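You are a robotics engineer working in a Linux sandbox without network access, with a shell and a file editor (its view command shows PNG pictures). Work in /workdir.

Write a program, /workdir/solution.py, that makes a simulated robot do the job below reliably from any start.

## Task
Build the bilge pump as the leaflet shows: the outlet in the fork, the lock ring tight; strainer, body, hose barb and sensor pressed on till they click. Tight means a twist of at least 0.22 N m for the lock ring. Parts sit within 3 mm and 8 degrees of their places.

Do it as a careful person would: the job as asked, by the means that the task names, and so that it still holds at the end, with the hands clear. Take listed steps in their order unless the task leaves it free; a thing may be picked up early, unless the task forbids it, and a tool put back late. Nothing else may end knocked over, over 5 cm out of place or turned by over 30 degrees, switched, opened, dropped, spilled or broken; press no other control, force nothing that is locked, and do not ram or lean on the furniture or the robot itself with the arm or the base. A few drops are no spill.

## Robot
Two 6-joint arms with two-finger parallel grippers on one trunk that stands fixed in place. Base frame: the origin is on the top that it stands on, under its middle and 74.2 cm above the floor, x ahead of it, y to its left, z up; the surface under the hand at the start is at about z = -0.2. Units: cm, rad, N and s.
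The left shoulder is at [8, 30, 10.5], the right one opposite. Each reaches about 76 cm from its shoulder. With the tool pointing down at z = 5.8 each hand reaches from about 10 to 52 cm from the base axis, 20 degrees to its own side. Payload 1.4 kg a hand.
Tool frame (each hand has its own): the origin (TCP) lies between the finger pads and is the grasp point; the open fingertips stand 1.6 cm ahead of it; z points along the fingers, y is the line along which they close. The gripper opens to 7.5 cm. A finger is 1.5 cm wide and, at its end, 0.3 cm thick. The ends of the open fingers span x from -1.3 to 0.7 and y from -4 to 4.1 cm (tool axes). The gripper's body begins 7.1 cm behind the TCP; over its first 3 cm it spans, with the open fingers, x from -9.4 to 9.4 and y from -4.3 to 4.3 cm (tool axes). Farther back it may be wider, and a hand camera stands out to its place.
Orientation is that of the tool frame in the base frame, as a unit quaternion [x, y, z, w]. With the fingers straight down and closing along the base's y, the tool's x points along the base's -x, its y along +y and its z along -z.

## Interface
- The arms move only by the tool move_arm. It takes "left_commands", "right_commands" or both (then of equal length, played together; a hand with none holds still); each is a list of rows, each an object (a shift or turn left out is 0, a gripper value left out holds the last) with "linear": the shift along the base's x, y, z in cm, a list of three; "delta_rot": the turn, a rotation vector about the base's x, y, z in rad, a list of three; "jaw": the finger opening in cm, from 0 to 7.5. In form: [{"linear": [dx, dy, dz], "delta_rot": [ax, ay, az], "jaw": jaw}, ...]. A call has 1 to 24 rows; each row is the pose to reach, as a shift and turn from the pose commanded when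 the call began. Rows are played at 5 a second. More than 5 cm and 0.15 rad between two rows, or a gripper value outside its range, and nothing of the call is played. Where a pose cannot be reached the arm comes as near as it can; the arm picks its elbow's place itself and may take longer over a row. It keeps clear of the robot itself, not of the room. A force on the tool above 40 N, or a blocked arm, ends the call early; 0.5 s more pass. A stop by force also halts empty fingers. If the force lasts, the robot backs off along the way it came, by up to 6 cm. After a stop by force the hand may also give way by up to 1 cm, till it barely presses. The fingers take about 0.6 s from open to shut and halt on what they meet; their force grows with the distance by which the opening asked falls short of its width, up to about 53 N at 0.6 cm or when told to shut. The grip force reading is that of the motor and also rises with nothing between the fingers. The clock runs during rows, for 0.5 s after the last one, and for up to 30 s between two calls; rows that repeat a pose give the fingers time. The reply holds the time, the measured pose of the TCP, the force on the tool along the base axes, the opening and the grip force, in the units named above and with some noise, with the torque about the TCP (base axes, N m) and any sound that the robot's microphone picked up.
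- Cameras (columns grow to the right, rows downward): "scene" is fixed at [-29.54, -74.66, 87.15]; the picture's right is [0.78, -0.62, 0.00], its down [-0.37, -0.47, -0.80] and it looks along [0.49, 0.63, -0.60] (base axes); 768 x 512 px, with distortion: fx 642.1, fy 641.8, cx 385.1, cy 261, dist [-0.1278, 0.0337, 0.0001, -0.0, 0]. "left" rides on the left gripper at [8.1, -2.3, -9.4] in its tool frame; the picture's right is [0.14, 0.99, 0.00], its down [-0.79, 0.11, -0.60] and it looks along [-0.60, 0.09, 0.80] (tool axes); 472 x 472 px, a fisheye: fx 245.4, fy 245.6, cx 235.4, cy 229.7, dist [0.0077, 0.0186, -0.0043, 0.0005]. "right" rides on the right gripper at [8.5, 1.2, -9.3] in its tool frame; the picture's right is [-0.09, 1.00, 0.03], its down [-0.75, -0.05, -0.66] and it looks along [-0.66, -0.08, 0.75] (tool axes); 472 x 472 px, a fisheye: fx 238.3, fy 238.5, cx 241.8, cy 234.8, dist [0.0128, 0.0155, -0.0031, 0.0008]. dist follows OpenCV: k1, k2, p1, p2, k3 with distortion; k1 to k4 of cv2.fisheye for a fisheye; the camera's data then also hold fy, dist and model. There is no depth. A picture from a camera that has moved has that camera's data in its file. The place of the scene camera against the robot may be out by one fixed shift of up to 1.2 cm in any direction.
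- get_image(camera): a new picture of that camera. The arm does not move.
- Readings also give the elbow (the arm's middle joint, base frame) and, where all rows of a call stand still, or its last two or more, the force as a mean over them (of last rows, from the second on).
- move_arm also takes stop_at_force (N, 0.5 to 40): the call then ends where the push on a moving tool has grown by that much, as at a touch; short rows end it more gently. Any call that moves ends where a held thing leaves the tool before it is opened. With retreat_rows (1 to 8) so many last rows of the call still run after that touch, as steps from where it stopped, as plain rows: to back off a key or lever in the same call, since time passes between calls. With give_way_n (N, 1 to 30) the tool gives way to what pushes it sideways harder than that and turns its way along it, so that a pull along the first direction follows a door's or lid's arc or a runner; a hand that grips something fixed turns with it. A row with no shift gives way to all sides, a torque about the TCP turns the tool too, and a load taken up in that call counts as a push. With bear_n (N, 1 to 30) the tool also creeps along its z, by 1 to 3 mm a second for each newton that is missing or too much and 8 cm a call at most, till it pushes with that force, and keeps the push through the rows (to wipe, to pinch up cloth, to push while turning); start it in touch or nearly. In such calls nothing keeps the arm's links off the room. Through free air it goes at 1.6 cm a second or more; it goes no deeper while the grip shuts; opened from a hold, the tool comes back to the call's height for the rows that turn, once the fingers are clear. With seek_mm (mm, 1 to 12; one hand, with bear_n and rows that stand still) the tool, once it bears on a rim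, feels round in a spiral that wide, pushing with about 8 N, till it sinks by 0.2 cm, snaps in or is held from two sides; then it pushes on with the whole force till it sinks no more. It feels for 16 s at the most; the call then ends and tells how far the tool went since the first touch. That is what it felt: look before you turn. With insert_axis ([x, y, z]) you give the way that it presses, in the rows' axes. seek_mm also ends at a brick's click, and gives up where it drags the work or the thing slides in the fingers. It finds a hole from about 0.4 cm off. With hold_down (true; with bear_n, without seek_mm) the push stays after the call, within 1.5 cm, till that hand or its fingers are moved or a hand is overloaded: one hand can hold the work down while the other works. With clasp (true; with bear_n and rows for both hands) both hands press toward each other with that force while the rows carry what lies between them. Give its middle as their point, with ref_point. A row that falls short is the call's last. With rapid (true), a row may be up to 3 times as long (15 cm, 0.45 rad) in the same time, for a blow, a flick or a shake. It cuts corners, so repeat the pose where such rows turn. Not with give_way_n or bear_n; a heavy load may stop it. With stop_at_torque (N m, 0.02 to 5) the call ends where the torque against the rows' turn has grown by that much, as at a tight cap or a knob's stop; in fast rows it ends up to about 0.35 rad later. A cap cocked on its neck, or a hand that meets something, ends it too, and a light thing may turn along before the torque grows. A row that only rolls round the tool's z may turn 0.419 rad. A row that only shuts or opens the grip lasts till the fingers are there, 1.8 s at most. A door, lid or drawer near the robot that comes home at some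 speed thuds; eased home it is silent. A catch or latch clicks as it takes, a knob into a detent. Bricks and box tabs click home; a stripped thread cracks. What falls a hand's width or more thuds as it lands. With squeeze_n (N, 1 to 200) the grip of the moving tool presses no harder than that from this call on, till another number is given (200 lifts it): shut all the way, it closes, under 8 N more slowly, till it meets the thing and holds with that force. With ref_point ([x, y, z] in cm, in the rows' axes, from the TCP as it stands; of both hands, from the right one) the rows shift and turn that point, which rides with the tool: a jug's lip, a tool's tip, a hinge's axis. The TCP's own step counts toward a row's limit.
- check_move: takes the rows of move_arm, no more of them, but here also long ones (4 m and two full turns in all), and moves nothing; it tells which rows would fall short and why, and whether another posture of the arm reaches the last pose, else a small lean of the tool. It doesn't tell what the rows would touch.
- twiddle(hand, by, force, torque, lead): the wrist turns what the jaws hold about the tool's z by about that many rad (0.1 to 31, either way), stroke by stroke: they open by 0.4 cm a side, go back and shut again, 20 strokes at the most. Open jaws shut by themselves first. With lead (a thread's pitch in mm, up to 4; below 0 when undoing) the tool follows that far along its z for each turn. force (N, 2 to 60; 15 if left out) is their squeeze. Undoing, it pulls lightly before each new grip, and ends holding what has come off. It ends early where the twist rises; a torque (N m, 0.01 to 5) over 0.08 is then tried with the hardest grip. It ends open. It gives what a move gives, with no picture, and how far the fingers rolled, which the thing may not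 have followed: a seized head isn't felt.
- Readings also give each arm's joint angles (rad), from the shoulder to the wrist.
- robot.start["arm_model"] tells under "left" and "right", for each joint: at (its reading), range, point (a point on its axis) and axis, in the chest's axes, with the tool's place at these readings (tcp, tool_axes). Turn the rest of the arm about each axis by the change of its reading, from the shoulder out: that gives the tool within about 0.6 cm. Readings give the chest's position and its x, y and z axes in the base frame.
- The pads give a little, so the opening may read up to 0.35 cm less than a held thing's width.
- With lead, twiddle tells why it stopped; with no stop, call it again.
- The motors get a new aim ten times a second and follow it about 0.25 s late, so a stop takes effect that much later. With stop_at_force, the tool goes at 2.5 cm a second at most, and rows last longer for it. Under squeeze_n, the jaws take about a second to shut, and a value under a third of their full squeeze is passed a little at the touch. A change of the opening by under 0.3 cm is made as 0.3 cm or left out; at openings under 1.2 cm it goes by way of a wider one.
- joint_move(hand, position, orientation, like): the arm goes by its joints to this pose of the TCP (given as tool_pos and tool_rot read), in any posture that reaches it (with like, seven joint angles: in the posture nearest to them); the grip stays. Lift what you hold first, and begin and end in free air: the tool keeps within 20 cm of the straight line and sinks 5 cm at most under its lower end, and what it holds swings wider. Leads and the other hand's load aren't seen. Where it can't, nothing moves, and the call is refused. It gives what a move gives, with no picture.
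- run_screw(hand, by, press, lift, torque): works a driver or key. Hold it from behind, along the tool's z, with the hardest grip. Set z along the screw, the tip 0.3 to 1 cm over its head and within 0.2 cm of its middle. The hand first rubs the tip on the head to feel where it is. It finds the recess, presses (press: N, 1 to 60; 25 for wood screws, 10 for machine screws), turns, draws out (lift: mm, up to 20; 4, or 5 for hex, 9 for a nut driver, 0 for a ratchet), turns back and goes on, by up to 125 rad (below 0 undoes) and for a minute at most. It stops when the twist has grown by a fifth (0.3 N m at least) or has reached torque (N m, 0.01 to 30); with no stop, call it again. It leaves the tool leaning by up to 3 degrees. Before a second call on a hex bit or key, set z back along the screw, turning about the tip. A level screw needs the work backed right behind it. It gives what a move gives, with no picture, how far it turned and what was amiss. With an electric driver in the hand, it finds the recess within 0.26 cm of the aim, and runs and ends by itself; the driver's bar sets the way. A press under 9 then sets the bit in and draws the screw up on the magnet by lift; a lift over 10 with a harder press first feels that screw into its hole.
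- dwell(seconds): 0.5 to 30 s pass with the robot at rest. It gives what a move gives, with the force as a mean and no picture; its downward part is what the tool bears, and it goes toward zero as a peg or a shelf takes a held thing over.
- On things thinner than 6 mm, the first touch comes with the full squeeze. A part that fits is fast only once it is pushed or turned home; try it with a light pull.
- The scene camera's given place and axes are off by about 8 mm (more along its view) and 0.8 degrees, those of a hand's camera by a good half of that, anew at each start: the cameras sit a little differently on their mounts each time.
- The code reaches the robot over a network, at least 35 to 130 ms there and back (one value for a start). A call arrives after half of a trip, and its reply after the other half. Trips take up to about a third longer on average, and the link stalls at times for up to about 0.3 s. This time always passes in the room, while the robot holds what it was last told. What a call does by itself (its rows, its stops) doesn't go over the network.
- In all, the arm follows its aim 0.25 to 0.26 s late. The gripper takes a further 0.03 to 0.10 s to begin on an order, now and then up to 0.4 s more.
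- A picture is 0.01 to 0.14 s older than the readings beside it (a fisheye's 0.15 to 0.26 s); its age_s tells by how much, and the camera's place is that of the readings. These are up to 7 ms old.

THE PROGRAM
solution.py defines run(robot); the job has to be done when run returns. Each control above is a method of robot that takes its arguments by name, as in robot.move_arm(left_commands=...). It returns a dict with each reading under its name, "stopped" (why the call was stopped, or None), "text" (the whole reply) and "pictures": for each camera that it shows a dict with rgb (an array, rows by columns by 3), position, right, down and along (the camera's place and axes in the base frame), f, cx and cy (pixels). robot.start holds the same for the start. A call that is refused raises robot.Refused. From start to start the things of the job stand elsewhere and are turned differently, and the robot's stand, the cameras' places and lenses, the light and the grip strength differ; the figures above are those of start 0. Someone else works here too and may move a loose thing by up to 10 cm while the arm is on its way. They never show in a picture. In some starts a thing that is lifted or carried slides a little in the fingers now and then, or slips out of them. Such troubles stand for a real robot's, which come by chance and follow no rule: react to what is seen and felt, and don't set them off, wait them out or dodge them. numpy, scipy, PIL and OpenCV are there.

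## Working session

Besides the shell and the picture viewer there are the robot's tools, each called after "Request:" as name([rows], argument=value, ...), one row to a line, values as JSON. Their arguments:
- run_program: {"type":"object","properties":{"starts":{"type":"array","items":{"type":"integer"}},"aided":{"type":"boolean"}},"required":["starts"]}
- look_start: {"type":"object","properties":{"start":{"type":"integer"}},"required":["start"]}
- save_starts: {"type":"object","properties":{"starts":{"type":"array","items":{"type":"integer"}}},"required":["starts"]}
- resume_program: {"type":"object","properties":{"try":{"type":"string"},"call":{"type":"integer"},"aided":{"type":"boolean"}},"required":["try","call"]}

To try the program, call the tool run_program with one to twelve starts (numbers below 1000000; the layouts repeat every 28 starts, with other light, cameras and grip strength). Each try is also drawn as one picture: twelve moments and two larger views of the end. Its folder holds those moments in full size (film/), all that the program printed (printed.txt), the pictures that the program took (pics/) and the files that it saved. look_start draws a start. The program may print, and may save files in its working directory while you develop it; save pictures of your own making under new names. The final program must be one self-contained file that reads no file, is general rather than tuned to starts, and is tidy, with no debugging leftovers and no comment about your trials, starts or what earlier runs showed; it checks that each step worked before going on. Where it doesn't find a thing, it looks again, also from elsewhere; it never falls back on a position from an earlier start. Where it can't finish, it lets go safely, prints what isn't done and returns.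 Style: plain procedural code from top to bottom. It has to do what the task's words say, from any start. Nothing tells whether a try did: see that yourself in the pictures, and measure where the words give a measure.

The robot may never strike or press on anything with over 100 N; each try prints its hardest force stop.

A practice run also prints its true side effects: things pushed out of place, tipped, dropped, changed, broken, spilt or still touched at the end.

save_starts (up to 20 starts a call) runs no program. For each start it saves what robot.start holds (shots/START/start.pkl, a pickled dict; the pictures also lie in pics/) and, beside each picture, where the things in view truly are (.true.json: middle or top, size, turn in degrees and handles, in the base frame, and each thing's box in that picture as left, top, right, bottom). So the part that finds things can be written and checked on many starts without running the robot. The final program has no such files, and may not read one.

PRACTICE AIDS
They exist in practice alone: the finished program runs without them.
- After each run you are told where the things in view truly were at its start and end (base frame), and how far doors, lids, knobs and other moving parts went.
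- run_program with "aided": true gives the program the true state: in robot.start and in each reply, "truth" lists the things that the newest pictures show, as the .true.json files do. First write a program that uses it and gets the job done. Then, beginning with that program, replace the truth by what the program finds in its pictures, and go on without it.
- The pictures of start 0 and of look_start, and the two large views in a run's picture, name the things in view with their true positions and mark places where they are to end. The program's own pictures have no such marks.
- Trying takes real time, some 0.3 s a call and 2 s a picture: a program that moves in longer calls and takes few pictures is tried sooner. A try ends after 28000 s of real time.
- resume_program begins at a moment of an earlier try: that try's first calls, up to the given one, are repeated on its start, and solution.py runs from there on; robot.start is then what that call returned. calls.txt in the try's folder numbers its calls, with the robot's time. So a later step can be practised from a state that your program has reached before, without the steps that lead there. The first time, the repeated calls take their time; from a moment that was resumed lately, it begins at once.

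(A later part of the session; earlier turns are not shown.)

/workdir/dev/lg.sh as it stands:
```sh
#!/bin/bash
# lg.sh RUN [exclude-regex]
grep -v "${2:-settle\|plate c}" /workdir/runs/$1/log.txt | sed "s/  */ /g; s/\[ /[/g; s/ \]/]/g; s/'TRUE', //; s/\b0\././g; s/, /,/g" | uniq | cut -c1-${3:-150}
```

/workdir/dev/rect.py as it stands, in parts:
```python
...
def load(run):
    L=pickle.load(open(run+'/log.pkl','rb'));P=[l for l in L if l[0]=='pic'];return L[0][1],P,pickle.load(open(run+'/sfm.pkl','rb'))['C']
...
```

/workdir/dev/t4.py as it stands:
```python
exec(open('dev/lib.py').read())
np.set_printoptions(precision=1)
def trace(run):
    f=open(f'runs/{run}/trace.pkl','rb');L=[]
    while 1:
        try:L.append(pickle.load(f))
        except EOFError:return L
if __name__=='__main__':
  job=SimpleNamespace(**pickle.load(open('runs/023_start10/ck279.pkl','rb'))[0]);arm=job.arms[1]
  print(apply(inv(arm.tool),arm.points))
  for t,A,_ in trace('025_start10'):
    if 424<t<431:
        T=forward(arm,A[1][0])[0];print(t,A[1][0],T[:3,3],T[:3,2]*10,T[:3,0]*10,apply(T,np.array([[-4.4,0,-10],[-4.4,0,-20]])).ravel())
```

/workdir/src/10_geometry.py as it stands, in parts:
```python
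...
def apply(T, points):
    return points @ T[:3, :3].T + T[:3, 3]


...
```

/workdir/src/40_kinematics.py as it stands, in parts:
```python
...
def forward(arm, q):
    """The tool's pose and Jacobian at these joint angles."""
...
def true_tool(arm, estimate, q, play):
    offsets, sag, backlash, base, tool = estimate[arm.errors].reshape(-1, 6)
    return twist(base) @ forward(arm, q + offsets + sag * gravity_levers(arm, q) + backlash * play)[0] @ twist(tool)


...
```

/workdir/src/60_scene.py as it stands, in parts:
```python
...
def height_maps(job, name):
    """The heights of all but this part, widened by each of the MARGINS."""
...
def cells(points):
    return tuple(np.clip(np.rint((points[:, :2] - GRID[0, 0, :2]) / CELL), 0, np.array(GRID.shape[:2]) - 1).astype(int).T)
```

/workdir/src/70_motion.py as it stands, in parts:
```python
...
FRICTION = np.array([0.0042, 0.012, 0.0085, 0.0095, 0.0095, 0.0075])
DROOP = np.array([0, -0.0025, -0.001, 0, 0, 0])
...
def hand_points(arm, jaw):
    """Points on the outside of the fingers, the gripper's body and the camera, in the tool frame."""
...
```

Request:
run_program(starts=[12,14,16,18,20,22,23,24], aided=true)

```text
start 12: the program ran to its end; ended at 1985 s after 1369 calls; force stops 0; side effects: none; picture: runs/028_start12/film.png
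truly, at the start (base frame, cm): impeller middle [14.7, 11.5, 0.4], turned -78.0 degrees; seal ring middle [14.9, 28.8, -0.5], turned -94.0 degrees; motor cartridge middle [11.6, 3.0, 2.2], turned 25.0 degrees; non-return insert middle [32.9, -17.5, 0.3], turned -89.0 degrees; strainer base middle [20.1, -9.7, 0.4], turned 84.0 degrees; pump body middle [29.2, 18.1, 2.0], turned 50.0 degrees; lock ring middle [48.9, -20.7, 0.2], turned -138.0 degrees; hose barb middle [15.0, -21.4, 0.6], turned -135.0 degrees; water level sensor middle [23.9, -19.1, 0.9], turned -135.0 degrees; red plug middle [27.3, -40.1, 0.0], turned -45.0 degrees; leaflet middle [54.1, 11.7, 13.1], turned -78.0 degrees; red plug middle [34.2, -48.3, 0.0], turned -77.0 degrees; red lead middle [21.1, -47.4, -0.5]; blue plug middle [30.6, -55.2, 0.0], turned -126.0 degrees
truly, at the end (base frame, cm): motor cartridge middle [26.2, 4.8, 7.6], turned 30.0 degrees; strainer base middle [26.2, 4.8, 1.0], turned 102.0 degrees; pump body middle [27.4, 3.3, 3.5], turned -52.0 degrees; lock ring middle [26.2, 4.8, 6.3], turned -24.0 degrees; hose barb middle [15.0, -21.4, 0.6], turned -135.0 degrees; water level sensor middle [23.9, -19.1, 0.9], turned -135.0 degrees; red plug middle [27.3, -40.1, 0.0], turned -45.0 degrees; red lead middle [21.1, -47.4, -0.5]; red plug middle [34.2, -48.3, 0.0], turned -77.0 degrees; blue plug middle [30.6, -55.2, 0.0], turned -126.0 degrees; leaflet middle [54.1, 11.7, 13.1], turned -78.0 degrees
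The seal ring: the arm fell short
The seal ring: the arm fell short
The seal ring: it does not go in
The seal ring: it does not sit as it should
Freeing the left hand: the arm fell short
The lock ring: the hand is blocked
The lock ring: stopped in row 3 (right hand): the held thing left the tool; the commanded pose is now the measured one
The lock ring: the hand is blocked
The insert: it has moved
The insert: it is no longer where it was
The insert: it does not sit as it should
The insert: it is no longer where it was
The insert: it is not to be seen
The insert: it is not to be seen
The insert: it is not to be seen
The insert: it is not to be seen
The insert: it is not to be seen
The insert: it is not to be seen
The insert: it is not to be seen
The insert: it is not to be seen
Stopped: the insert could not be fitted
Not fitted: insert, hose barb, sensor

start 14: the program ran to its end; ended at 651 s after 573 calls; force stops 0; side effects: none; picture: runs/028_start14/film.png
truly, at the start (base frame, cm): impeller middle [47.3, 1.1, 0.8], turned -66.0 degrees; seal ring middle [43.3, -5.4, -0.1], turned -132.0 degrees; motor cartridge middle [21.6, -14.9, 2.6], turned 135.0 degrees; non-return insert middle [52.7, -11.8, 0.7], turned -41.0 degrees; strainer base middle [36.1, -12.0, 0.8], turned -97.0 degrees; pump body middle [48.0, 36.5, 2.4], turned 22.0 degrees; lock ring middle [46.0, 13.2, 0.6], turned -91.0 degrees; hose barb middle [25.8, 3.4, 1.0], turned -147.0 degrees; water level sensor middle [26.1, 16.7, 1.3], turned 175.0 degrees; red plug middle [34.3, -29.3, 0.4], turned -101.0 degrees; red plug middle [38.7, -38.0, 0.4], turned -84.0 degrees; red lead middle [26.0, -34.1, -0.1]; blue plug middle [34.0, -52.5, 0.4], turned -70.0 degrees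; leaflet middle [68.0, 12.9, 13.4], turned -89.0 degrees
truly, at the end (base frame, cm): motor cartridge middle [35.7, 13.6, 7.9], turned 173.0 degrees; strainer base middle [35.7, 13.6, 1.4], turned -98.0 degrees; pump body middle [35.6, 11.6, 3.8], turned -92.0 degrees; lock ring middle [35.7, 13.6, 6.6], turned -163.0 degrees; hose barb middle [35.5, 8.3, 6.6], turned 93.0 degrees; water level sensor middle [35.5, 1.8, 1.9], turned -92.0 degrees; red lead middle [26.0, -34.1, -0.1]; red plug middle [34.3, -29.3, 0.4], turned -101.0 degrees; red plug middle [38.7, -38.0, 0.4], turned -84.0 degrees; blue plug middle [34.0, -52.5, 0.4], turned -70.0 degrees
The insert: it does not go in
The pump is built.

start 16: the program ran to its end; ended at 695 s after 560 calls; force stops 0; side effects: none; picture: runs/028_start16/film.png
truly, at the start (base frame, cm): impeller middle [36.9, -9.6, 0.5], turned -4.0 degrees; seal ring middle [44.3, 28.6, -0.5], turned 138.0 degrees; motor cartridge middle [12.3, -12.0, 2.3], turned 38.0 degrees; non-return insert middle [48.8, 1.5, 0.4], turned -53.0 degrees; strainer base middle [31.1, 33.5, 0.5], turned 169.0 degrees; pump body middle [14.6, 7.5, 2.1], turned 171.0 degrees; lock ring middle [47.7, 12.4, 0.2], turned 89.0 degrees; hose barb middle [30.7, -22.9, 0.6], turned -23.0 degrees; water level sensor middle [47.9, -15.9, 0.9], turned -119.0 degrees; red plug middle [35.9, -34.4, 0.0], turned -73.0 degrees; red plug middle [35.9, -39.7, 0.0], turned -44.0 degrees; blue plug middle [38.0, -45.7, 0.0], turned -75.0 degrees; red lead middle [26.5, -41.6, -0.5]; leaflet middle [67.7, 7.3, 12.3], turned -90.0 degrees
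truly, at the end (base frame, cm): motor cartridge middle [34.1, 13.4, 8.1], turned 87.0 degrees; strainer base middle [34.0, 13.3, 1.2], turned 89.0 degrees; pump body middle [34.0, 11.3, 3.7], turned -91.0 degrees; lock ring middle [34.0, 13.3, 6.7], turned 88.0 degrees; hose barb middle [34.0, 7.8, 6.7], turned -9.0 degrees; water level sensor middle [34.0, 1.0, 1.5], turned -90.0 degrees; red lead middle [26.5, -41.6, -0.5]; red plug middle [35.9, -34.4, 0.0], turned -73.0 degrees; red plug middle [35.9, -39.7, 0.0], turned -44.0 degrees; blue plug middle [38.0, -45.7, 0.0], turned -75.0 degrees
The seal ring: it does not sit as it should
The pump is built.

start 18: the program ran to its end; ended at 588 s after 483 calls; force stops 0; side effects: none; picture: runs/028_start18/film.png
truly, at the start (base frame, cm): impeller middle [42.7, -34.9, 0.4], turned 81.0 degrees; seal ring middle [36.4, -25.0, -0.5], turned -67.0 degrees; motor cartridge middle [36.7, 5.0, 2.2], turned -120.0 degrees; non-return insert middle [20.6, -8.0, 0.3], turned -88.0 degrees; strainer base middle [9.4, -6.9, 0.4], turned -61.0 degrees; pump body middle [32.8, 12.2, 2.0], turned 16.0 degrees; lock ring middle [17.8, -0.6, 0.2], turned -175.0 degrees; hose barb middle [39.4, -12.0, 0.6], turned -14.0 degrees; water level sensor middle [22.9, -24.5, 0.9], turned 76.0 degrees; red plug middle [33.0, -38.4, 0.0], turned -70.0 degrees; red plug middle [40.3, -52.9, 0.0], turned -59.0 degrees; red lead middle [27.2, -50.3, -0.5]; leaflet middle [56.6, 7.1, 13.5], turned -87.0 degrees; blue plug middle [31.2, -61.4, 0.0], turned -90.0 degrees
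truly, at the end (base frame, cm): motor cartridge middle [28.5, 1.4, 7.4], turned -133.0 degrees; strainer base middle [28.5, 1.4, 1.0], turned -55.0 degrees; pump body middle [28.7, -0.6, 3.3], turned -85.0 degrees; lock ring middle [28.5, 1.3, 6.1], turned -107.0 degrees; hose barb middle [28.9, -3.8, 6.1], turned 23.0 degrees; water level sensor middle [29.7, -10.2, 1.5], turned 96.0 degrees; red plug middle [33.0, -38.4, 0.0], turned -70.0 degrees; red lead middle [27.2, -50.3, -0.5]; red plug middle [40.3, -52.9, 0.0], turned -59.0 degrees; blue plug middle [31.2, -61.4, 0.0], turned -90.0 degrees; leaflet middle [56.6, 7.1, 13.5], turned -87.0 degrees
The pump is built.

start 20: the program ran to its end; ended at 574 s after 488 calls; force stops 0; side effects: none; picture: runs/028_start20/film.png
truly, at the start (base frame, cm): impeller middle [21.0, 37.7, 1.2], turned -171.0 degrees; seal ring middle [43.8, 44.2, 0.2], turned -174.0 degrees; motor cartridge middle [25.9, 22.7, 3.1], turned -136.0 degrees; non-return insert middle [25.6, 0.5, 1.1], turned 135.0 degrees; strainer base middle [32.5, 47.3, 1.2], turned -69.0 degrees; pump body middle [41.8, 27.5, 2.9], turned 120.0 degrees; lock ring middle [40.8, 8.2, 0.9], turned 139.0 degrees; hose barb middle [32.7, -2.8, 1.4], turned -26.0 degrees; water level sensor middle [14.4, -3.2, 1.7], turned -138.0 degrees; red plug middle [34.0, -17.0, 0.7], turned -95.0 degrees; red plug middle [30.4, -29.5, 0.7], turned -114.0 degrees; red lead middle [22.0, -20.0, 0.2]; blue plug middle [24.1, -33.4, 0.7], turned -140.0 degrees; leaflet middle [63.4, 15.9, 12.5], turned -90.0 degrees
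truly, at the end (base frame, cm): motor cartridge middle [35.3, 28.4, 8.6], turned -115.0 degrees; strainer base middle [35.3, 28.3, 1.8], turned -93.0 degrees; pump body middle [35.0, 26.3, 4.3], turned -98.0 degrees; lock ring middle [35.3, 28.3, 7.2], turned 89.0 degrees; hose barb middle [34.6, 22.9, 7.2], turned 23.0 degrees; water level sensor middle [33.8, 16.1, 2.3], turned -97.0 degrees; blue plug middle [24.1, -33.4, 0.7], turned -140.0 degrees; red plug middle [30.4, -29.5, 0.7], turned -114.0 degrees; red lead middle [22.0, -20.0, 0.2]; red plug middle [34.0, -17.0, 0.7], turned -95.0 degrees; leaflet middle [63.4, 15.9, 12.5], turned -90.0 degrees
The pump is built.

start 22: the program ran to its end; ended at 767 s after 629 calls; force stops 1, the hardest at 48 N; side effects: none; picture: runs/028_start22/film.png
truly, at the start (base frame, cm): impeller middle [25.6, 21.2, 0.5], turned 84.0 degrees; seal ring middle [15.5, -3.3, -0.5], turned -153.0 degrees; motor cartridge middle [24.9, -6.1, 2.4], turned 64.0 degrees; non-return insert middle [42.0, 0.5, 0.4], turned 124.0 degrees; strainer base middle [43.0, 8.6, 0.5], turned 119.0 degrees; pump body middle [44.0, 22.3, 2.2], turned 147.0 degrees; lock ring middle [32.0, -18.7, 0.2], turned 80.0 degrees; hose barb middle [23.1, -29.3, 0.6], turned 108.0 degrees; water level sensor middle [15.3, 15.8, 1.0], turned 8.0 degrees; red plug middle [35.8, -31.6, 0.0], turned -38.0 degrees; red plug middle [40.9, -46.1, 0.0], turned -41.0 degrees; red lead middle [30.8, -46.0, -0.5]; leaflet middle [66.3, -10.1, 12.0], turned -88.0 degrees; blue plug middle [38.2, -61.1, 0.0], turned -35.0 degrees
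truly, at the end (base frame, cm): motor cartridge middle [32.5, 6.4, 7.9], turned 78.0 degrees; strainer base middle [32.4, 6.4, 1.1], turned 92.0 degrees; pump body middle [32.5, 4.4, 3.6], turned -87.0 degrees; lock ring middle [32.4, 6.4, 6.5], turned -145.0 degrees; hose barb middle [32.7, 0.9, 6.5], turned 33.0 degrees; water level sensor middle [33.2, -5.8, 1.7], turned -87.0 degrees; red plug middle [35.8, -31.6, 0.0], turned -38.0 degrees; red lead middle [30.8, -46.0, -0.5]; red plug middle [40.9, -46.1, 0.0], turned -41.0 degrees; blue plug middle [38.2, -61.1, 0.0], turned -35.0 degrees
The seal ring: it does not sit as it should
The hose barb: stopped in row 2 (right hand): the force on the tool passed its limit at 48 N (the readings are from after the stop); the commanded pose is now the measured one
The sensor: the hand is blocked
The sensor: it does not sit as it should
The pump is built.

start 23: the program ran to its end; ended at 716 s after 615 calls; force stops 0; side effects: none; picture: runs/028_start23/film.png
truly, at the start (base frame, cm): impeller middle [40.4, -26.1, 0.7], turned 7.0 degrees; seal ring middle [31.7, 18.8, -0.2], turned 113.0 degrees; motor cartridge middle [33.7, -20.0, 2.5], turned 154.0 degrees; non-return insert middle [49.5, -9.5, 0.6], turned -140.0 degrees; strainer base middle [43.5, -17.3, 0.7], turned -51.0 degrees; pump body middle [16.3, 4.2, 2.3], turned -67.0 degrees; lock ring middle [43.2, 0.4, 0.5], turned -38.0 degrees; hose barb middle [22.2, -13.8, 0.9], turned 57.0 degrees; water level sensor middle [29.0, 30.4, 1.2], turned 151.0 degrees; red plug middle [32.4, -39.6, 0.3], turned -100.0 degrees; red plug middle [35.3, -47.8, 0.3], turned -88.0 degrees; red lead middle [23.3, -43.9, -0.2];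 blue plug middle [41.0, -58.2, 0.3], turned -65.0 degrees; leaflet middle [61.9, 4.2, 13.2], turned -86.0 degrees
truly, at the end (base frame, cm): motor cartridge middle [31.3, 3.7, 7.7], turned -176.0 degrees; strainer base middle [31.2, 3.7, 1.3], turned -18.0 degrees; pump body middle [31.4, 1.7, 3.6], turned -86.0 degrees; lock ring middle [31.2, 3.7, 6.4], turned -16.0 degrees; hose barb middle [31.6, -1.5, 6.4], turned 61.0 degrees; water level sensor middle [32.2, -7.9, 1.8], turned 95.0 degrees; red plug middle [32.4, -39.6, 0.3], turned -100.0 degrees; red lead middle [23.3, -43.9, -0.2]; red plug middle [35.3, -47.8, 0.3], turned -88.0 degrees; blue plug middle [41.0, -58.2, 0.3], turned -65.0 degrees
The insert: it does not go in
The hose barb: the hand is blocked
The hose barb: it does not sit as it should
The pump is built.

start 24: the program ran to its end; ended at 581 s after 485 calls; force stops 0; side effects: none; picture: runs/028_start24/film.png
truly, at the start (base frame, cm): impeller middle [41.4, -21.3, 1.0], turned -4.0 degrees; seal ring middle [39.8, 3.0, 0.0], turned 94.0 degrees; motor cartridge middle [29.6, -24.1, 2.9], turned -80.0 degrees; strainer base middle [26.9, 28.2, 1.0], turned -74.0 degrees; pump body middle [20.1, 5.4, 2.7], turned 166.0 degrees; lock ring middle [43.6, 23.5, 0.7], turned 175.0 degrees; hose barb middle [25.3, -19.4, 1.2], turned -91.0 degrees; water level sensor middle [28.3, 12.4, 1.5], turned 149.0 degrees; red plug middle [31.6, -43.6, 0.6], turned -82.0 degrees; red plug middle [32.8, -47.4, 0.6], turned -33.0 degrees; red lead middle [23.5, -50.2, 0.0]; leaflet middle [60.5, 4.8, 13.9], turned -86.0 degrees; blue plug middle [32.2, -62.8, 0.5], turned -103.0 degrees
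truly, at the end (base frame, cm): motor cartridge middle [30.1, 1.3, 8.4], turned -33.0 degrees; strainer base middle [30.1, 1.4, 1.6], turned -160.0 degrees; pump body middle [30.2, -0.7, 4.1], turned -87.0 degrees; lock ring middle [30.1, 1.4, 7.0], turned 40.0 degrees; hose barb middle [30.4, -4.1, 7.0], turned -94.0 degrees; water level sensor middle [31.0, -10.8, 2.1], turned 94.0 degrees; red plug middle [31.6, -43.6, 0.6], turned -82.0 degrees; red plug middle [32.8, -47.4, 0.6], turned -33.0 degrees; red lead middle [23.5, -50.2, 0.0]; blue plug middle [32.2, -62.8, 0.5], turned -103.0 degrees
The cartridge: it is no longer where it was
The pump is built.
```

```bash
cd /workdir; X='settle\|plate c\|turn\|find\|CHECK\|stir\| part '; dev/lg.sh 028_start16 "$X\|gap\|offs\|held" 130 | head -14;  dev/lg.sh 028_start16 "$X" 130 | sed -n '/===== seal/,/===== cart/p'; echo;  dev/lg.sh 028_start22 "$X" 130 | sed -n '/===== seal/,/SETB/p' | head -12
```

```text
60 ===== strainer left .337 [29.817 33.416 -.744] None
72 gripped strainer 5.79 5.817 56.6 ([31.1,33.4,.5],[-.8,1.8],169.0,0)
87 >> [('heard','snap')]
91 #7 seated strainer c0.69 e0.81 n267 [.037 .01 -.003 .008 -.007 .] ([34.0,13.3,1.1],[-.2,2.3],80.0,0)
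93 ===== impeller left .766 [35.812 -9.667 -.748] None
108 gripped impeller 1.25 1.298 56.3 ([37.0,-9.8,.7],[-.6,2.0],-4.0,1)
141 #14 seated impeller c0.81 e0.69 n107 [-.01 -.076 .008 .021 -.003 .] ([34.0,13.3,1.9],[.6,3.1],8.0,0)
142 ===== body left .401 [15.451 6.875 -.873] None
154 gripped body 4.99 5.072 55.9 ([14.6,7.5,2.1],[-.8,5.1],171.0,0)
179 >> [('heard','snap')]
183 #21 seated body c0.92 e0.74 n303 [.043 -.008 -.016 .007 .002 -.002] ([34.0,11.2,3.5],[.6,6.5],-90.0,0)
185 ===== seal ring left .605 [43.102 28.474 -.656] None
198 gripped seal ring .38 .439 55.8 ([44.5,28.4,-.4],[-.8,.1],143.0,3)
233 #30 seated seal ring c0.82 e0.88 n167 [-.065 -.148 .256 .098 -.059 .] ([33.8,13.4,6.6],[6.0,7.2],144.0,6)
185 ===== seal ring left .605 [43.102 28.474 -.656] None
198 gripped seal ring .38 .439 55.8 ([44.5,28.4,-.4],[-.8,.1],143.0,3)
202 #24 held seal ring c0.79 e0.84 n162 [.257 -.099 .079 -.012 .008 .003] .38 
202 offset [.063 .468 1.614] ([34.4,13.2,8.0],[7.5,8.4],144.0,3)
204 #26 held seal ring c0.80 e0.88 n162 [.266 -.101 .079 -.007 .014 .004] .38 
204 offset [-.024 -.009 .782] ([34.0,13.4,7.1],[6.7,7.5],144.0,1)
210 gap [.055 -.01 .475] 1.2 ([34.1,13.3,6.8],[6.3,7.3],143.0,4)
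211 gap [.099 -.067 .454] 3.1 ([34.0,13.3,6.8],[6.2,7.3],141.0,4)
213 gap [.099 -.016 .421] 2.8 ([34.0,13.3,6.8],[6.2,7.3],141.0,4)
215 gap [.105 -.038 .414] 3.1 ([34.1,13.3,6.7],[6.2,7.3],143.0,5)
218 gap [.182 -.024 .413] 1.1 ([34.2,13.3,6.7],[6.2,7.3],141.0,5)
220 gap [.195 -.078 .389] 3.4 ([34.1,13.3,6.7],[6.1,7.3],144.0,6)
222 gap [.174 -.049 .431] 2.6 ([34.0,13.3,6.7],[6.1,7.3],139.0,7)
223 gap [-.117 .036 .369] -2.9 ([34.1,13.3,7.0],[6.3,7.6],140.0,7)
224 #28 held seal ring c0.83 e0.84 n152 [.27 -.157 -.279 .036 .076 .005] .35 
224 offset [.097 -.048 .468] ([33.9,13.3,7.1],[6.4,7.7],142.0,7)
229 gap [-.044 -.027 .445] .8 ([33.9,13.4,7.1],[6.4,7.7],142.0,7)
230 gap [.027 -.065 .283] 3.8 ([33.9,13.4,6.9],[6.4,7.3],142.0,3)
233 #30 seated seal ring c0.82 e0.88 n167 [-.065 -.148 .256 .098 -.059 .] ([33.8,13.4,6.6],[6.0,7.2],144.0,6)
233 SETBACK seal ring it does not sit as it should
239 ===== seal ring left .587 [32.618 13.309 6.463] None
253 gripped seal ring .48 .438 55.8 ([34.0,13.2,6.6],[6.0,7.1],149.0,5)
254 >> [('heard','pop,pop')]
256 #35 held seal ring c0.78 e0.88 n171 [-.015 .076 -.19 -.018 .02 -.001] .45 
256 offset [-.084 .152 1.54] ([34.1,13.5,8.1],[7.6,8.7],144.0,4)
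257 #37 held seal ring c0.77 e0.87 n170 [-.03 .061 -.126 -.021 .017 -.] .45 
257 offset [.018 .134 1.298] ([34.1,13.3,7.8],[7.4,8.3],144.0,2)
265 gap [.13 -.001 1.092] 3.9 ([34.1,13.3,7.7],[7.3,8.2],144.0,3)
266 gap [.065 -.006 1.164] 4.6 ([34.0,13.3,7.8],[7.3,8.2],144.0,2)
268 gap [.079 .072 1.126] 2.6 ([34.0,13.3,7.8],[7.3,8.2],144.0,3)
271 gap [.196 -.027 1.129] 4.2 ([34.2,13.2,7.7],[7.3,8.1],145.0,2)
274 gap [.068 -.008 .403] -2.3 ([34.4,13.2,7.8],[7.4,8.2],143.0,2)
275 #39 held seal ring c0.77 e0.88 n172 [-.038 .041 -.035 -.033 .013 .001] .45 
275 offset [.359 .306 1.088] ([34.3,13.1,7.6],[7.2,8.0],144.0,2)
282 gap [.277 -.122 .844] .9 ([34.3,13.3,7.5],[7.1,7.8],144.0,2)
283 gap [.31 -.176 .837] 3.2 ([34.4,13.3,7.4],[7.1,7.8],144.0,1)
286 gap [.363 -.154 .821] 2.1 ([34.4,13.3,7.4],[7.0,7.8],144.0,2)
289 gap [.024 -.012 .566] -4.2 ([34.5,13.1,7.6],[7.2,8.0],145.0,2)
289 #41 held seal ring c0.75 e0.87 n171 [-.038 .041 -.032 -.037 .014 .001] .45 
289 offset [.136 .368 1.011] ([34.4,13.3,7.5],[7.1,7.9],144.0,2)
297 gap [.4 -.069 .597] 1.5 ([34.4,13.3,7.2],[6.7,7.6],144.0,2)
298 gap [.406 -.071 .408] 2.6 ([34.5,13.3,7.0],[6.6,7.3],144.0,1)
301 #43 seated seal ring c0.81 e0.87 n162 [.111 .034 .106 .017 -.023 -.] ([34.0,13.2,6.6],[6.3,6.9],152.0,0)
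303 ===== cartridge left .467 [11.005 -12.215 -.34] None

197 ===== seal ring left .815 [15.54 -3.647 -.318] None
211 gripped seal ring .32 .437 53.3 ([15.6,-3.3,-.4],[-.8,-.1],-152.0,1)
215 #24 held seal ring c0.92 e0.94 n169 [.113 -.037 .036 -.001 .004 .001] .32 
215 offset [.236 .233 1.788] ([32.7,6.2,8.2],[7.8,8.5],-164.0,1)
216 #26 held seal ring c0.89 e0.93 n169 [.115 -.044 .038 .003 .008 .001] .32 
216 offset [-.035 -.142 .719] ([32.3,6.5,7.1],[6.7,7.5],-165.0,2)
224 gap [.011 .043 .461] .3 ([32.5,6.5,6.9],[6.5,7.3],-164.0,2)
225 gap [.019 .021 .428] 2.8 ([32.5,6.5,6.8],[6.5,7.2],-165.0,1)
228 #28 seated seal ring c0.92 e0.91 n172 [-.097 .048 .288 -.029 -.093 .] ([32.5,6.5,6.6],[6.0,7.3],-165.0,6)
228 SETBACK seal ring it does not sit as it should
234 ===== seal ring left .888 [32.676 6.293 6.249] None
250 gripped seal ring .45 .438 53.4 ([32.4,6.4,6.5],[6.1,6.9],-162.0,1)
```

```bash
cd /workdir && X='settle\|plate c\|turn\|find\|CHECK\|stir\| part \|stops so'; dev/lg.sh 028_start22 "$X" 130 | sed -n '/===== hose/,$p' | tail -n +12 | head -52; echo; dev/lg.sh 028_start23 "$X" 130 | grep -B9 -A7 "hand is blocked"; grep -h "seated seal" runs/02[368]*/log.txt | sed 's/  */ /g; s/(.TRUE.*\], //; s/0\././g' | cut -d' ' -f9- | tr '\n' ' '
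```

```text
564 #66 held hose barb c0.74 e0.74 n121 [.007 .001 -.029 -.003 -.002 .001] 1.76 
564 offset [.04 .198 3.654] ([33.0,.9,10.2],[8.0,12.4],31.0,0)
566 #68 held hose barb c0.73 e0.75 n120 [.016 .008 -.029 -.002 -.003 .001] 1.76 
566 offset [-.086 .161 2.924] ([32.9,1.0,9.4],[7.3,11.6],31.0,0)
569 gap [.021 .01 2.492] 2.6 ([32.8,.9,9.0],[6.8,11.2],31.0,1)
570 gap [-.062 .095 1.774] -.5 ([32.7,1.0,8.3],[6.1,10.4],31.0,1)
571 gap [-.02 .065 1.26] 4.4 ([32.7,1.0,7.8],[5.6,10.0],31.0,1)
572 gap [-.025 .047 1.218] 3.8 ([32.7,1.0,7.8],[5.6,9.9],31.0,0)
574 gap [-.031 .061 1.187] 1.3 ([32.7,1.0,7.7],[5.6,9.9],31.0,0)
576 gap [-.052 .084 1.191] 3.8 ([32.7,1.0,7.7],[5.6,9.9],32.0,0)
579 gap [.068 .077 .956] -1.2 ([32.8,1.0,7.5],[5.3,9.7],32.0,1)
580 gap [.049 .054 .95] 5.9 ([32.8,1.0,7.5],[5.3,9.7],33.0,0)
582 gap [-.077 .072 .328] -1.7 ([32.6,.9,6.9],[4.7,9.1],33.0,1)
583 gap [.037 -.017 .109] 2.8 ([32.7,.9,6.6],[4.5,8.8],33.0,0)
584 gap [-.012 -. .01] 9.2 ([32.7,.9,6.6],[4.4,8.8],33.0,0)
585 gap [-.03 .017 -.19] 12.6 ([32.7,.9,6.5],[4.4,8.7],33.0,0)
586 gap [.021 -.013 -.016] 1.7 ([32.7,.9,6.5],[4.4,8.7],33.0,0)
590 #70 seated hose barb c0.84 e0.69 n114 [.015 -.085 .086 .001 -.019 -.] ([32.7,.9,6.5],[4.4,8.7],33.0,0)
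596 ===== sensor right .683 [15.696 15.53 -.495] None
615 gripped sensor 3.08 3.104 52.9 ([15.3,15.9,1.2],[-.6,3.1],3.0,4)
622 SETBACK sensor the hand is blocked
632 #73 held sensor c0.79 e0.60 n165 [-.164 .172 -.199 .284 .015 -.08] 3.08 SLID
634 gap [-.305 .597 .328] -.2 ([14.6,4.6,1.7],[-.8,4.3],-1.0,19)
635 gap [-.226 .73 .353] 4.9 ([14.7,4.7,1.7],[-.8,4.3],-1.0,19)
636 gap [-.011 1.177 .39] 5.3 ([14.9,5.2,1.8],[-.8,4.4],-1.0,20)
640 ===== sensor right .873 [15.2 4.6 -.759] None
657 gripped sensor 3.1 3.104 52.1 ([15.1,6.4,1.0],[-.8,2.8],-2.0,1)
662 #76 held sensor c0.62 e0.64 n203 [-.063 -.135 .026 .006 .006 -.015] 3.1 
662 offset [-.316 .158 .929] ([33.2,-5.6,2.6],[.7,4.4],-89.0,2)
664 #78 held sensor c0.61 e0.63 n204 [-.066 -.142 .004 .013 .006 -.013] 3.1 
664 offset [-.346 .284 .86] ([33.2,-5.5,2.5],[.6,4.4],-88.0,2)
672 gap [1.231 1.245 1.494] 8.8 ([33.7,-4.9,3.0],[.3,5.7],-91.0,20)
674 gap [.778 .969 .954] -.2 ([33.7,-5.0,2.5],[.6,4.5],-89.0,5)
675 gap [.768 .932 .861] 4.3 ([33.7,-5.0,2.5],[.5,4.5],-89.0,5)
678 gap [.168 -.167 .115] -.6 ([33.8,-5.2,2.6],[.5,4.6],-90.0,6)
678 gap [.931 .753 1.02] -.6 ([33.8,-5.2,2.6],[.5,4.6],-90.0,6)
680 gap [.68 .642 .805] 14.8 ([33.6,-5.3,2.6],[.6,4.6],-90.0,5)
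681 gap [.715 .619 .499] 17.6 ([33.7,-5.3,2.4],[.6,4.3],-91.0,2)
682 gap [.722 .56 .308] 21.5 ([33.8,-5.3,2.4],[.6,4.2],-91.0,1)
683 gap [.43 .342 -.235] 25.2 ([33.8,-5.3,2.4],[.6,4.2],-91.0,1)
684 gap [.405 .342 -.294] 29.3 ([33.8,-5.3,2.4],[.6,4.1],-91.0,0)
685 gap [.424 .206 -.379] 34.4 ([33.8,-5.3,2.4],[.6,4.1],-91.0,0)
686 gap [.386 .109 -.416] 35.8 ([33.8,-5.3,2.4],[.6,4.1],-91.0,0)
687 gap [1.04 .665 .502] 8.7 ([33.8,-5.3,2.4],[.6,4.1],-91.0,0)
688 #80 held sensor c0.74 e0.59 n132 [.058 .505 -.21 .441 -.033 .06] 3.08 SLID
688 offset [-.259 -.651 .134] ([32.9,-5.7,2.3],[.2,4.3],-90.0,6)
696 gap [.946 .1 .299] 6.5 ([33.7,-6.3,2.5],[.0,5.0],-95.0,15)
697 gap [1.154 -.005 .399] 3.4 ([33.7,-6.0,2.6],[.0,5.1],-96.0,20)
701 gap [.056 -.082 .177] -1.8 ([33.5,-6.0,2.6],[.0,5.2],-96.0,22)
701 gap [1.139 -.088 .51] -1.8 ([33.5,-6.0,2.6],[.0,5.2],-96.0,22)
702 gap [.993 -.052 .373] 14.0 ([33.4,-6.0,2.7],[-.1,5.4],-96.0,24)
703 gap [.883 -.119 .055] 20.0 ([33.5,-6.0,2.6],[-.1,5.3],-96.0,24)

504 offset [.041 -.059 1.211] ([31.6,-1.6,7.0],[5.8,8.1],-76.0,0)
509 gap [-.022 .059 .603] .3 ([31.7,-1.5,6.3],[5.2,7.4],-76.0,1)
510 gap [-.003 .059 .065] 1.2 ([31.7,-1.4,5.7],[4.6,6.8],-76.0,0)
513 #68 seated insert c0.89 e0.76 n67 [.012 -.042 -.036 .001 -.004 .] ([31.6,-1.5,5.7],[4.6,6.8],-76.0,0)
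522 ===== hose barb right 5.083 [20.192 -15.59 1.412] (array([19.186,10.684]),.42000000000000004)
527 >> [('the right forearm leant on something,up to 11 N','')]
529 >> [('the right forearm leant on something,up to 11 N','')]
530 >> [('the right forearm leant on something,up to 17 N','')]
530 >> [('the right forearm leant on something,up to 16 N','')]
530 SETBACK hose barb the hand is blocked
545 ===== hose barb left 3.881 [20.008 -15.567 1.813] (array([19.9 ,11.919]),.3000000000000001)
559 gripped hose barb 1.62 1.753 58.2 ([22.2,-13.8,.9],[-1.1,2.8],51.0,103)
568 #73 held hose barb c0.58 e0.59 n76 [.331 -.095 -.094 -.003 -.031 -.002] 1.62 
570 gap [-.075 .114 .526] .9 ([20.3,11.8,2.8],[.3,5.3],63.0,22)
570 gap [-.05 .028 .31] 1.3 ([20.3,11.7,2.6],[.1,5.1],63.0,21)
571 gap [-.128 .071 .042] .6 ([20.2,11.7,2.3],[-.2,4.8],63.0,21)
572 gap [-.005 .014 -.191] 1.0 ([20.3,11.7,2.1],[-.4,4.6],63.0,21)
[-.003 .093 -.078 .036 .004 -. ] -22.0, 0) [-.041 .072 -.149 .03 .009 -. ] -49.0, 0) [ .034 .08 -.048 .025 -.017 . ] -174.0, 0) [-.062 .051 .253 -.042 -.077 -. ] 52.0, 5) [ .011 .073 -.002 .04 .001 . ] -121.0, 0) [-.008 .063 -.063 .016 -.019 . ] -138.0, 0) [ .017 .023 -.186 .03 -.018 -. ] 98.0, 0) [ .121 .012 -.033 .015 -.013 -. ] -9.0, 0) [-.032 .002 .158 .091 -.007 . ] 23.0, 5) [ .117 -.095 .119 -.045 .077 . ] -14.0, 6) [ .526 .344 .056 -.097 .14 -. ] -162.0, 13) [-.027 .069 -.065 .024 -.011 . ] 167.0, 0) [ .057 .192 .174 -.041 .023 . ] -119.0, 5) [-.065 -.148 .256 .098 -.059 . ] 144.0, 6) [ .111 .034 .106 .017 -.023 -. ] 152.0, 0) [-.072 .055 -.118 .01 .023 . ] 48.0, 0) [-.027 .043 -.047 .019 -.004 -. ] 15.0, 0) [-.097 .048 .288 -.029 -.093 . ] -165.0, 6) [-.036 .113 -.001 .003 -.029 -. ] -176.0, 0) [-.01 .028 -.079 .025 -.011 -. ] 118.0, 0) [ .024 .02 -.057 .022 -.018 . ] 99.0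, 0) 
```

```bash
cd /workdir && X='plate c\|turn\|find\|CHECK\|stir\|stops so'; dev/lg.sh 028_start22 "$X" 130 | sed -n '/===== hose/,$p' | head -9; cat > dev/t6.py <<'E'
__name__='x';exec(open('dev/t4.py').read())
np.set_printoptions(precision=1)
run,a,t0,t1=sys.argv[1],int(sys.argv[2]),float(sys.argv[3]),float(sys.argv[4])
job=SimpleNamespace(**pickle.load(open(glob.glob(f'runs/{run}/ck*.pkl')[0],'rb'))[0]);arm=job.arms[a];last=None
for t,A,_ in trace(run):
    q,aim,f,_=A[a]
    if t0<t<t1 and abs(q-last).max()>float(sys.argv[5]):
        print(round(t),forward(arm,q)[0][:3,3],q,((aim-q-DROOP-FRICTION*np.sign(q-last))*1000).round().astype(int),f)
    last=q
E
python3 dev/t6.py 028_start22 1 440 670 .15
```

```text
480 ===== hose barb right 2.931 [23.774 -31.597 1.311] (array([29.84 ,18.322]),.1500000000000003)
485 #59 part hose barb c0.95 e0.82 n88 [.149 .215 .012] .25 1.78
488 #60 part hose barb c0.90 e0.83 n100 [.02 -.024 -.042] .213 1.776
491 settle [.001 .728 -.525]
492 settle [-.004 1.206 -.779]
493 settle [.082 2.08 -1.098]
494 settle [.241 3.327 -1.37]
495 SETBACK hose barb stopped in row 2 (right hand): the force on the tool passed its limit at 48 N (the readings are from after t
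513 ===== hose barb left 2.978 [23.943 -31.406 1.281] (array([34.4 ,24.521]),.1500000000000003)
485 [ 21.9 -28.4   5.8] [ 0.9  0.1  2.4  1.2  2.1 -0.8] [-8  5 -3 -7 -2  0] [1.3, -0.1, 2.6]
513 [ 25.2 -34.8  16.1] [-0.2 -0.2  1.9  1.4  1.6  0. ] [  0  58 -63  70   4 -22] [-1.5, -0.7, -1.8]
601 [15.5 15.4  7.1] [ 1.4  0.8  1.   1.2  1.5 -0.3] [  -2   54 -108  110   19   -9] [-1.8, -8.1, -2.3]
616 [15.2 15.6  6.4] [ 1.4  0.8  1.   1.2  1.5 -0.3] [   3   52 -124  107   11  -15] [-1.2, -8.0, -3.4]
621 [33.4 -6.   3. ] [0.8 0.2 2.  0.6 2.  0.8] [-14  36 -80  94 -39 -24] [0.8, 0.4, 1.7]
632 [14.7  4.8  3.7] [ 1.3  0.1  2.2  0.3  1.5 -0.1] [ -8  38 -68  87   7 -16] [-0.2, 0.5, 2.1]
634 [14.6  4.7  2.7] [ 1.2 -0.1  2.5 -0.2  1.3 -0.2] [  2  -2 -47 104  14 -23] [0.8, 3.3, -0.2]
644 [14.9  4.7  6.3] [ 1.3  0.5  1.5  1.1  1.5 -0.2] [  0  29 -59  73   4  -6] [1.3, 1.7, 2.2]
658 [15.   6.1  6. ] [ 1.3  0.5  1.4  1.2  1.5 -0.2] [  2  37 -90  87   8  -9] [-1.8, -8.9, -2.4]
662 [33.9 -5.5  3.3] [0.8 0.3 1.9 0.7 1.9 0.8] [-14  29 -53  74 -39 -27] [-2.1, -1.1, 0.9]
```

```bash
cd /workdir && cat > dev/t9.py <<'E'
__name__='x';exec(open('dev/t4.py').read())
np.set_printoptions(precision=1)
def jobat(run,t):
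    return SimpleNamespace(**max((d for d in (pickle.load(open(f,'rb'))[0] for f in glob.glob(f'runs/{run}/ck*.pkl')) if d['reply']['time_s']<t),key=lambda d:d['reply']['time_s']))
run,a,t0,t1=sys.argv[1],int(sys.argv[2]),float(sys.argv[3]),float(sys.argv[4])
job=jobat(run,t0);arm=job.arms[a];H=height_maps(job,None);print('plate',job.estimate[:3])
for t,A,_ in trace(run):
    q,aim,f,tq=A[a]
    if t0<t<t1:
        T=true_tool(arm,job.estimate,q,0);P=hand_points(arm,4)[16:];W=apply(T,P);c=W[:,2]-H[1][cells(W)];i=c.argmin()
        print(round(t,1),T[:3,3],f,tq,'low',P[i],c[i].round(1),'wrist',apply(T,np.array([-4.4,0,-17])),((aim-q)*1000).round().astype(int))
print(q,(T[:3,:3].T*10).ravel())
E
python3 dev/t9.py 028_start22 1 488 494; python3 dev/t9.py 028_start23 1 525 531
```

```text
plate [32.8  6.2 -0.8]
489.1 [ 22.7 -27.8   3.7] [-1.6, -3.3, -0.1] [0.01, -0.02, 0.06] low [-9.4 -5.  -5.8] 2.3 wrist [ 18.1 -13.7  13.2] [-10   8 -12 -13  -6  -8]
490.1 [ 22.8 -27.8   2.1] [-0.4, 0.0, 1.8] [-0.04, -0.02, -0.01] low [-9.4 -5.  -5.8] 0.6 wrist [ 18.3 -13.7  11.5] [-5  4  7 -9 -5 -3]
491.1 [ 22.8 -27.8   1.9] [0.1, -0.2, 8.4] [0.78, 0.5, -0.25] low [-9.4 -5.  -5.8] 0.6 wrist [ 18.4 -13.7  11.4] [ -2  23  14 -30  -3   0]
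492.0 [ 22.9 -27.7   2.3] [-4.4, -1.1, 10.2] [1.18, -0.03, 0.4] low [-9.4 -5.  -5.8] 0.5 wrist [ 18.6 -13.3  11.4] [ -3  36   3 -38  -4   0]
492.8 [ 23.  -27.5   2.9] [-4.5, 1.4, 19.0] [2.29, 0.03, 0.42] low [-9.4 -5.  -5.8] 0.4 wrist [ 18.9 -12.6  11.2] [-10  61  23 -65 -16 -12]
493.9 [ 23.3 -27.3   4. ] [-6.9, 9.7, 28.9] [3.82, 0.1, 0.64] low [-9.4 -5.  -5.8] -0.1 wrist [ 19.  -11.5  10.5] [ -26   86   47 -107  -40  -35]
[-0.3 -0.2  1.9  1.3  1.6  0. ] [ 3.1 -5.2  7.9 -9.4 -3.2  1.5  1.7 -7.9 -5.9]
plate [30.5  3.4 -0. ]
525.1 [ 21.  -14.4   6.5] [-4.5, -3.9, -0.6] [0.0, -0.03, -0.03] low [-0.6  2.1  1.5] 5.0 wrist [28.1 -4.1 18.8] [  3  14 -17   3  -1  -9]
526.6 [ 20.8 -14.6   6.2] [3.0, 2.3, -0.9] [0.0, 0.08, -0.06] low [-0.6  2.1  1.5] 4.6 wrist [27.8 -4.2 18.4] [  6 -17  -1  -2   9  -2]
527.3 [ 20.7 -14.6   5.5] [1.6, 0.1, 4.9] [-0.24, 0.13, 0.0] low [-0.6  2.1  1.5] 4.0 wrist [27.7 -4.2 17.9] [  5  28  14 -32  -1   3]
528.7 [ 20.8 -14.6   5.6] [1.7, -1.0, 3.7] [-0.11, 0.1, 0.0] low [-0.6  2.1  1.5] 4.0 wrist [27.7 -4.1 17.9] [  9  32  11 -30   2  -4]
529.7 [ 20.8 -14.5   5.1] [1.0, -0.4, 7.7] [-0.24, 0.16, -0.01] low [-0.6  2.1  1.5] 3.5 wrist [27.6 -4.2 17.6] [ 11  64  24 -56  -4   0]
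530.5 [ 20.9 -14.6   5.3] [0.7, 1.5, 0.6] [-0.04, 0.02, -0.03] low [-0.6  2.1  1.5] 3.7 wrist [27.7 -4.4 17.8] [ 5  3  1 -7 -4  2]
[-0.2 -0.2  1.8  1.4  1.6 -0. ] [-4.9 -7.2  5.  -8.3  5.6 -0.1 -2.7 -4.2 -8.7]
```

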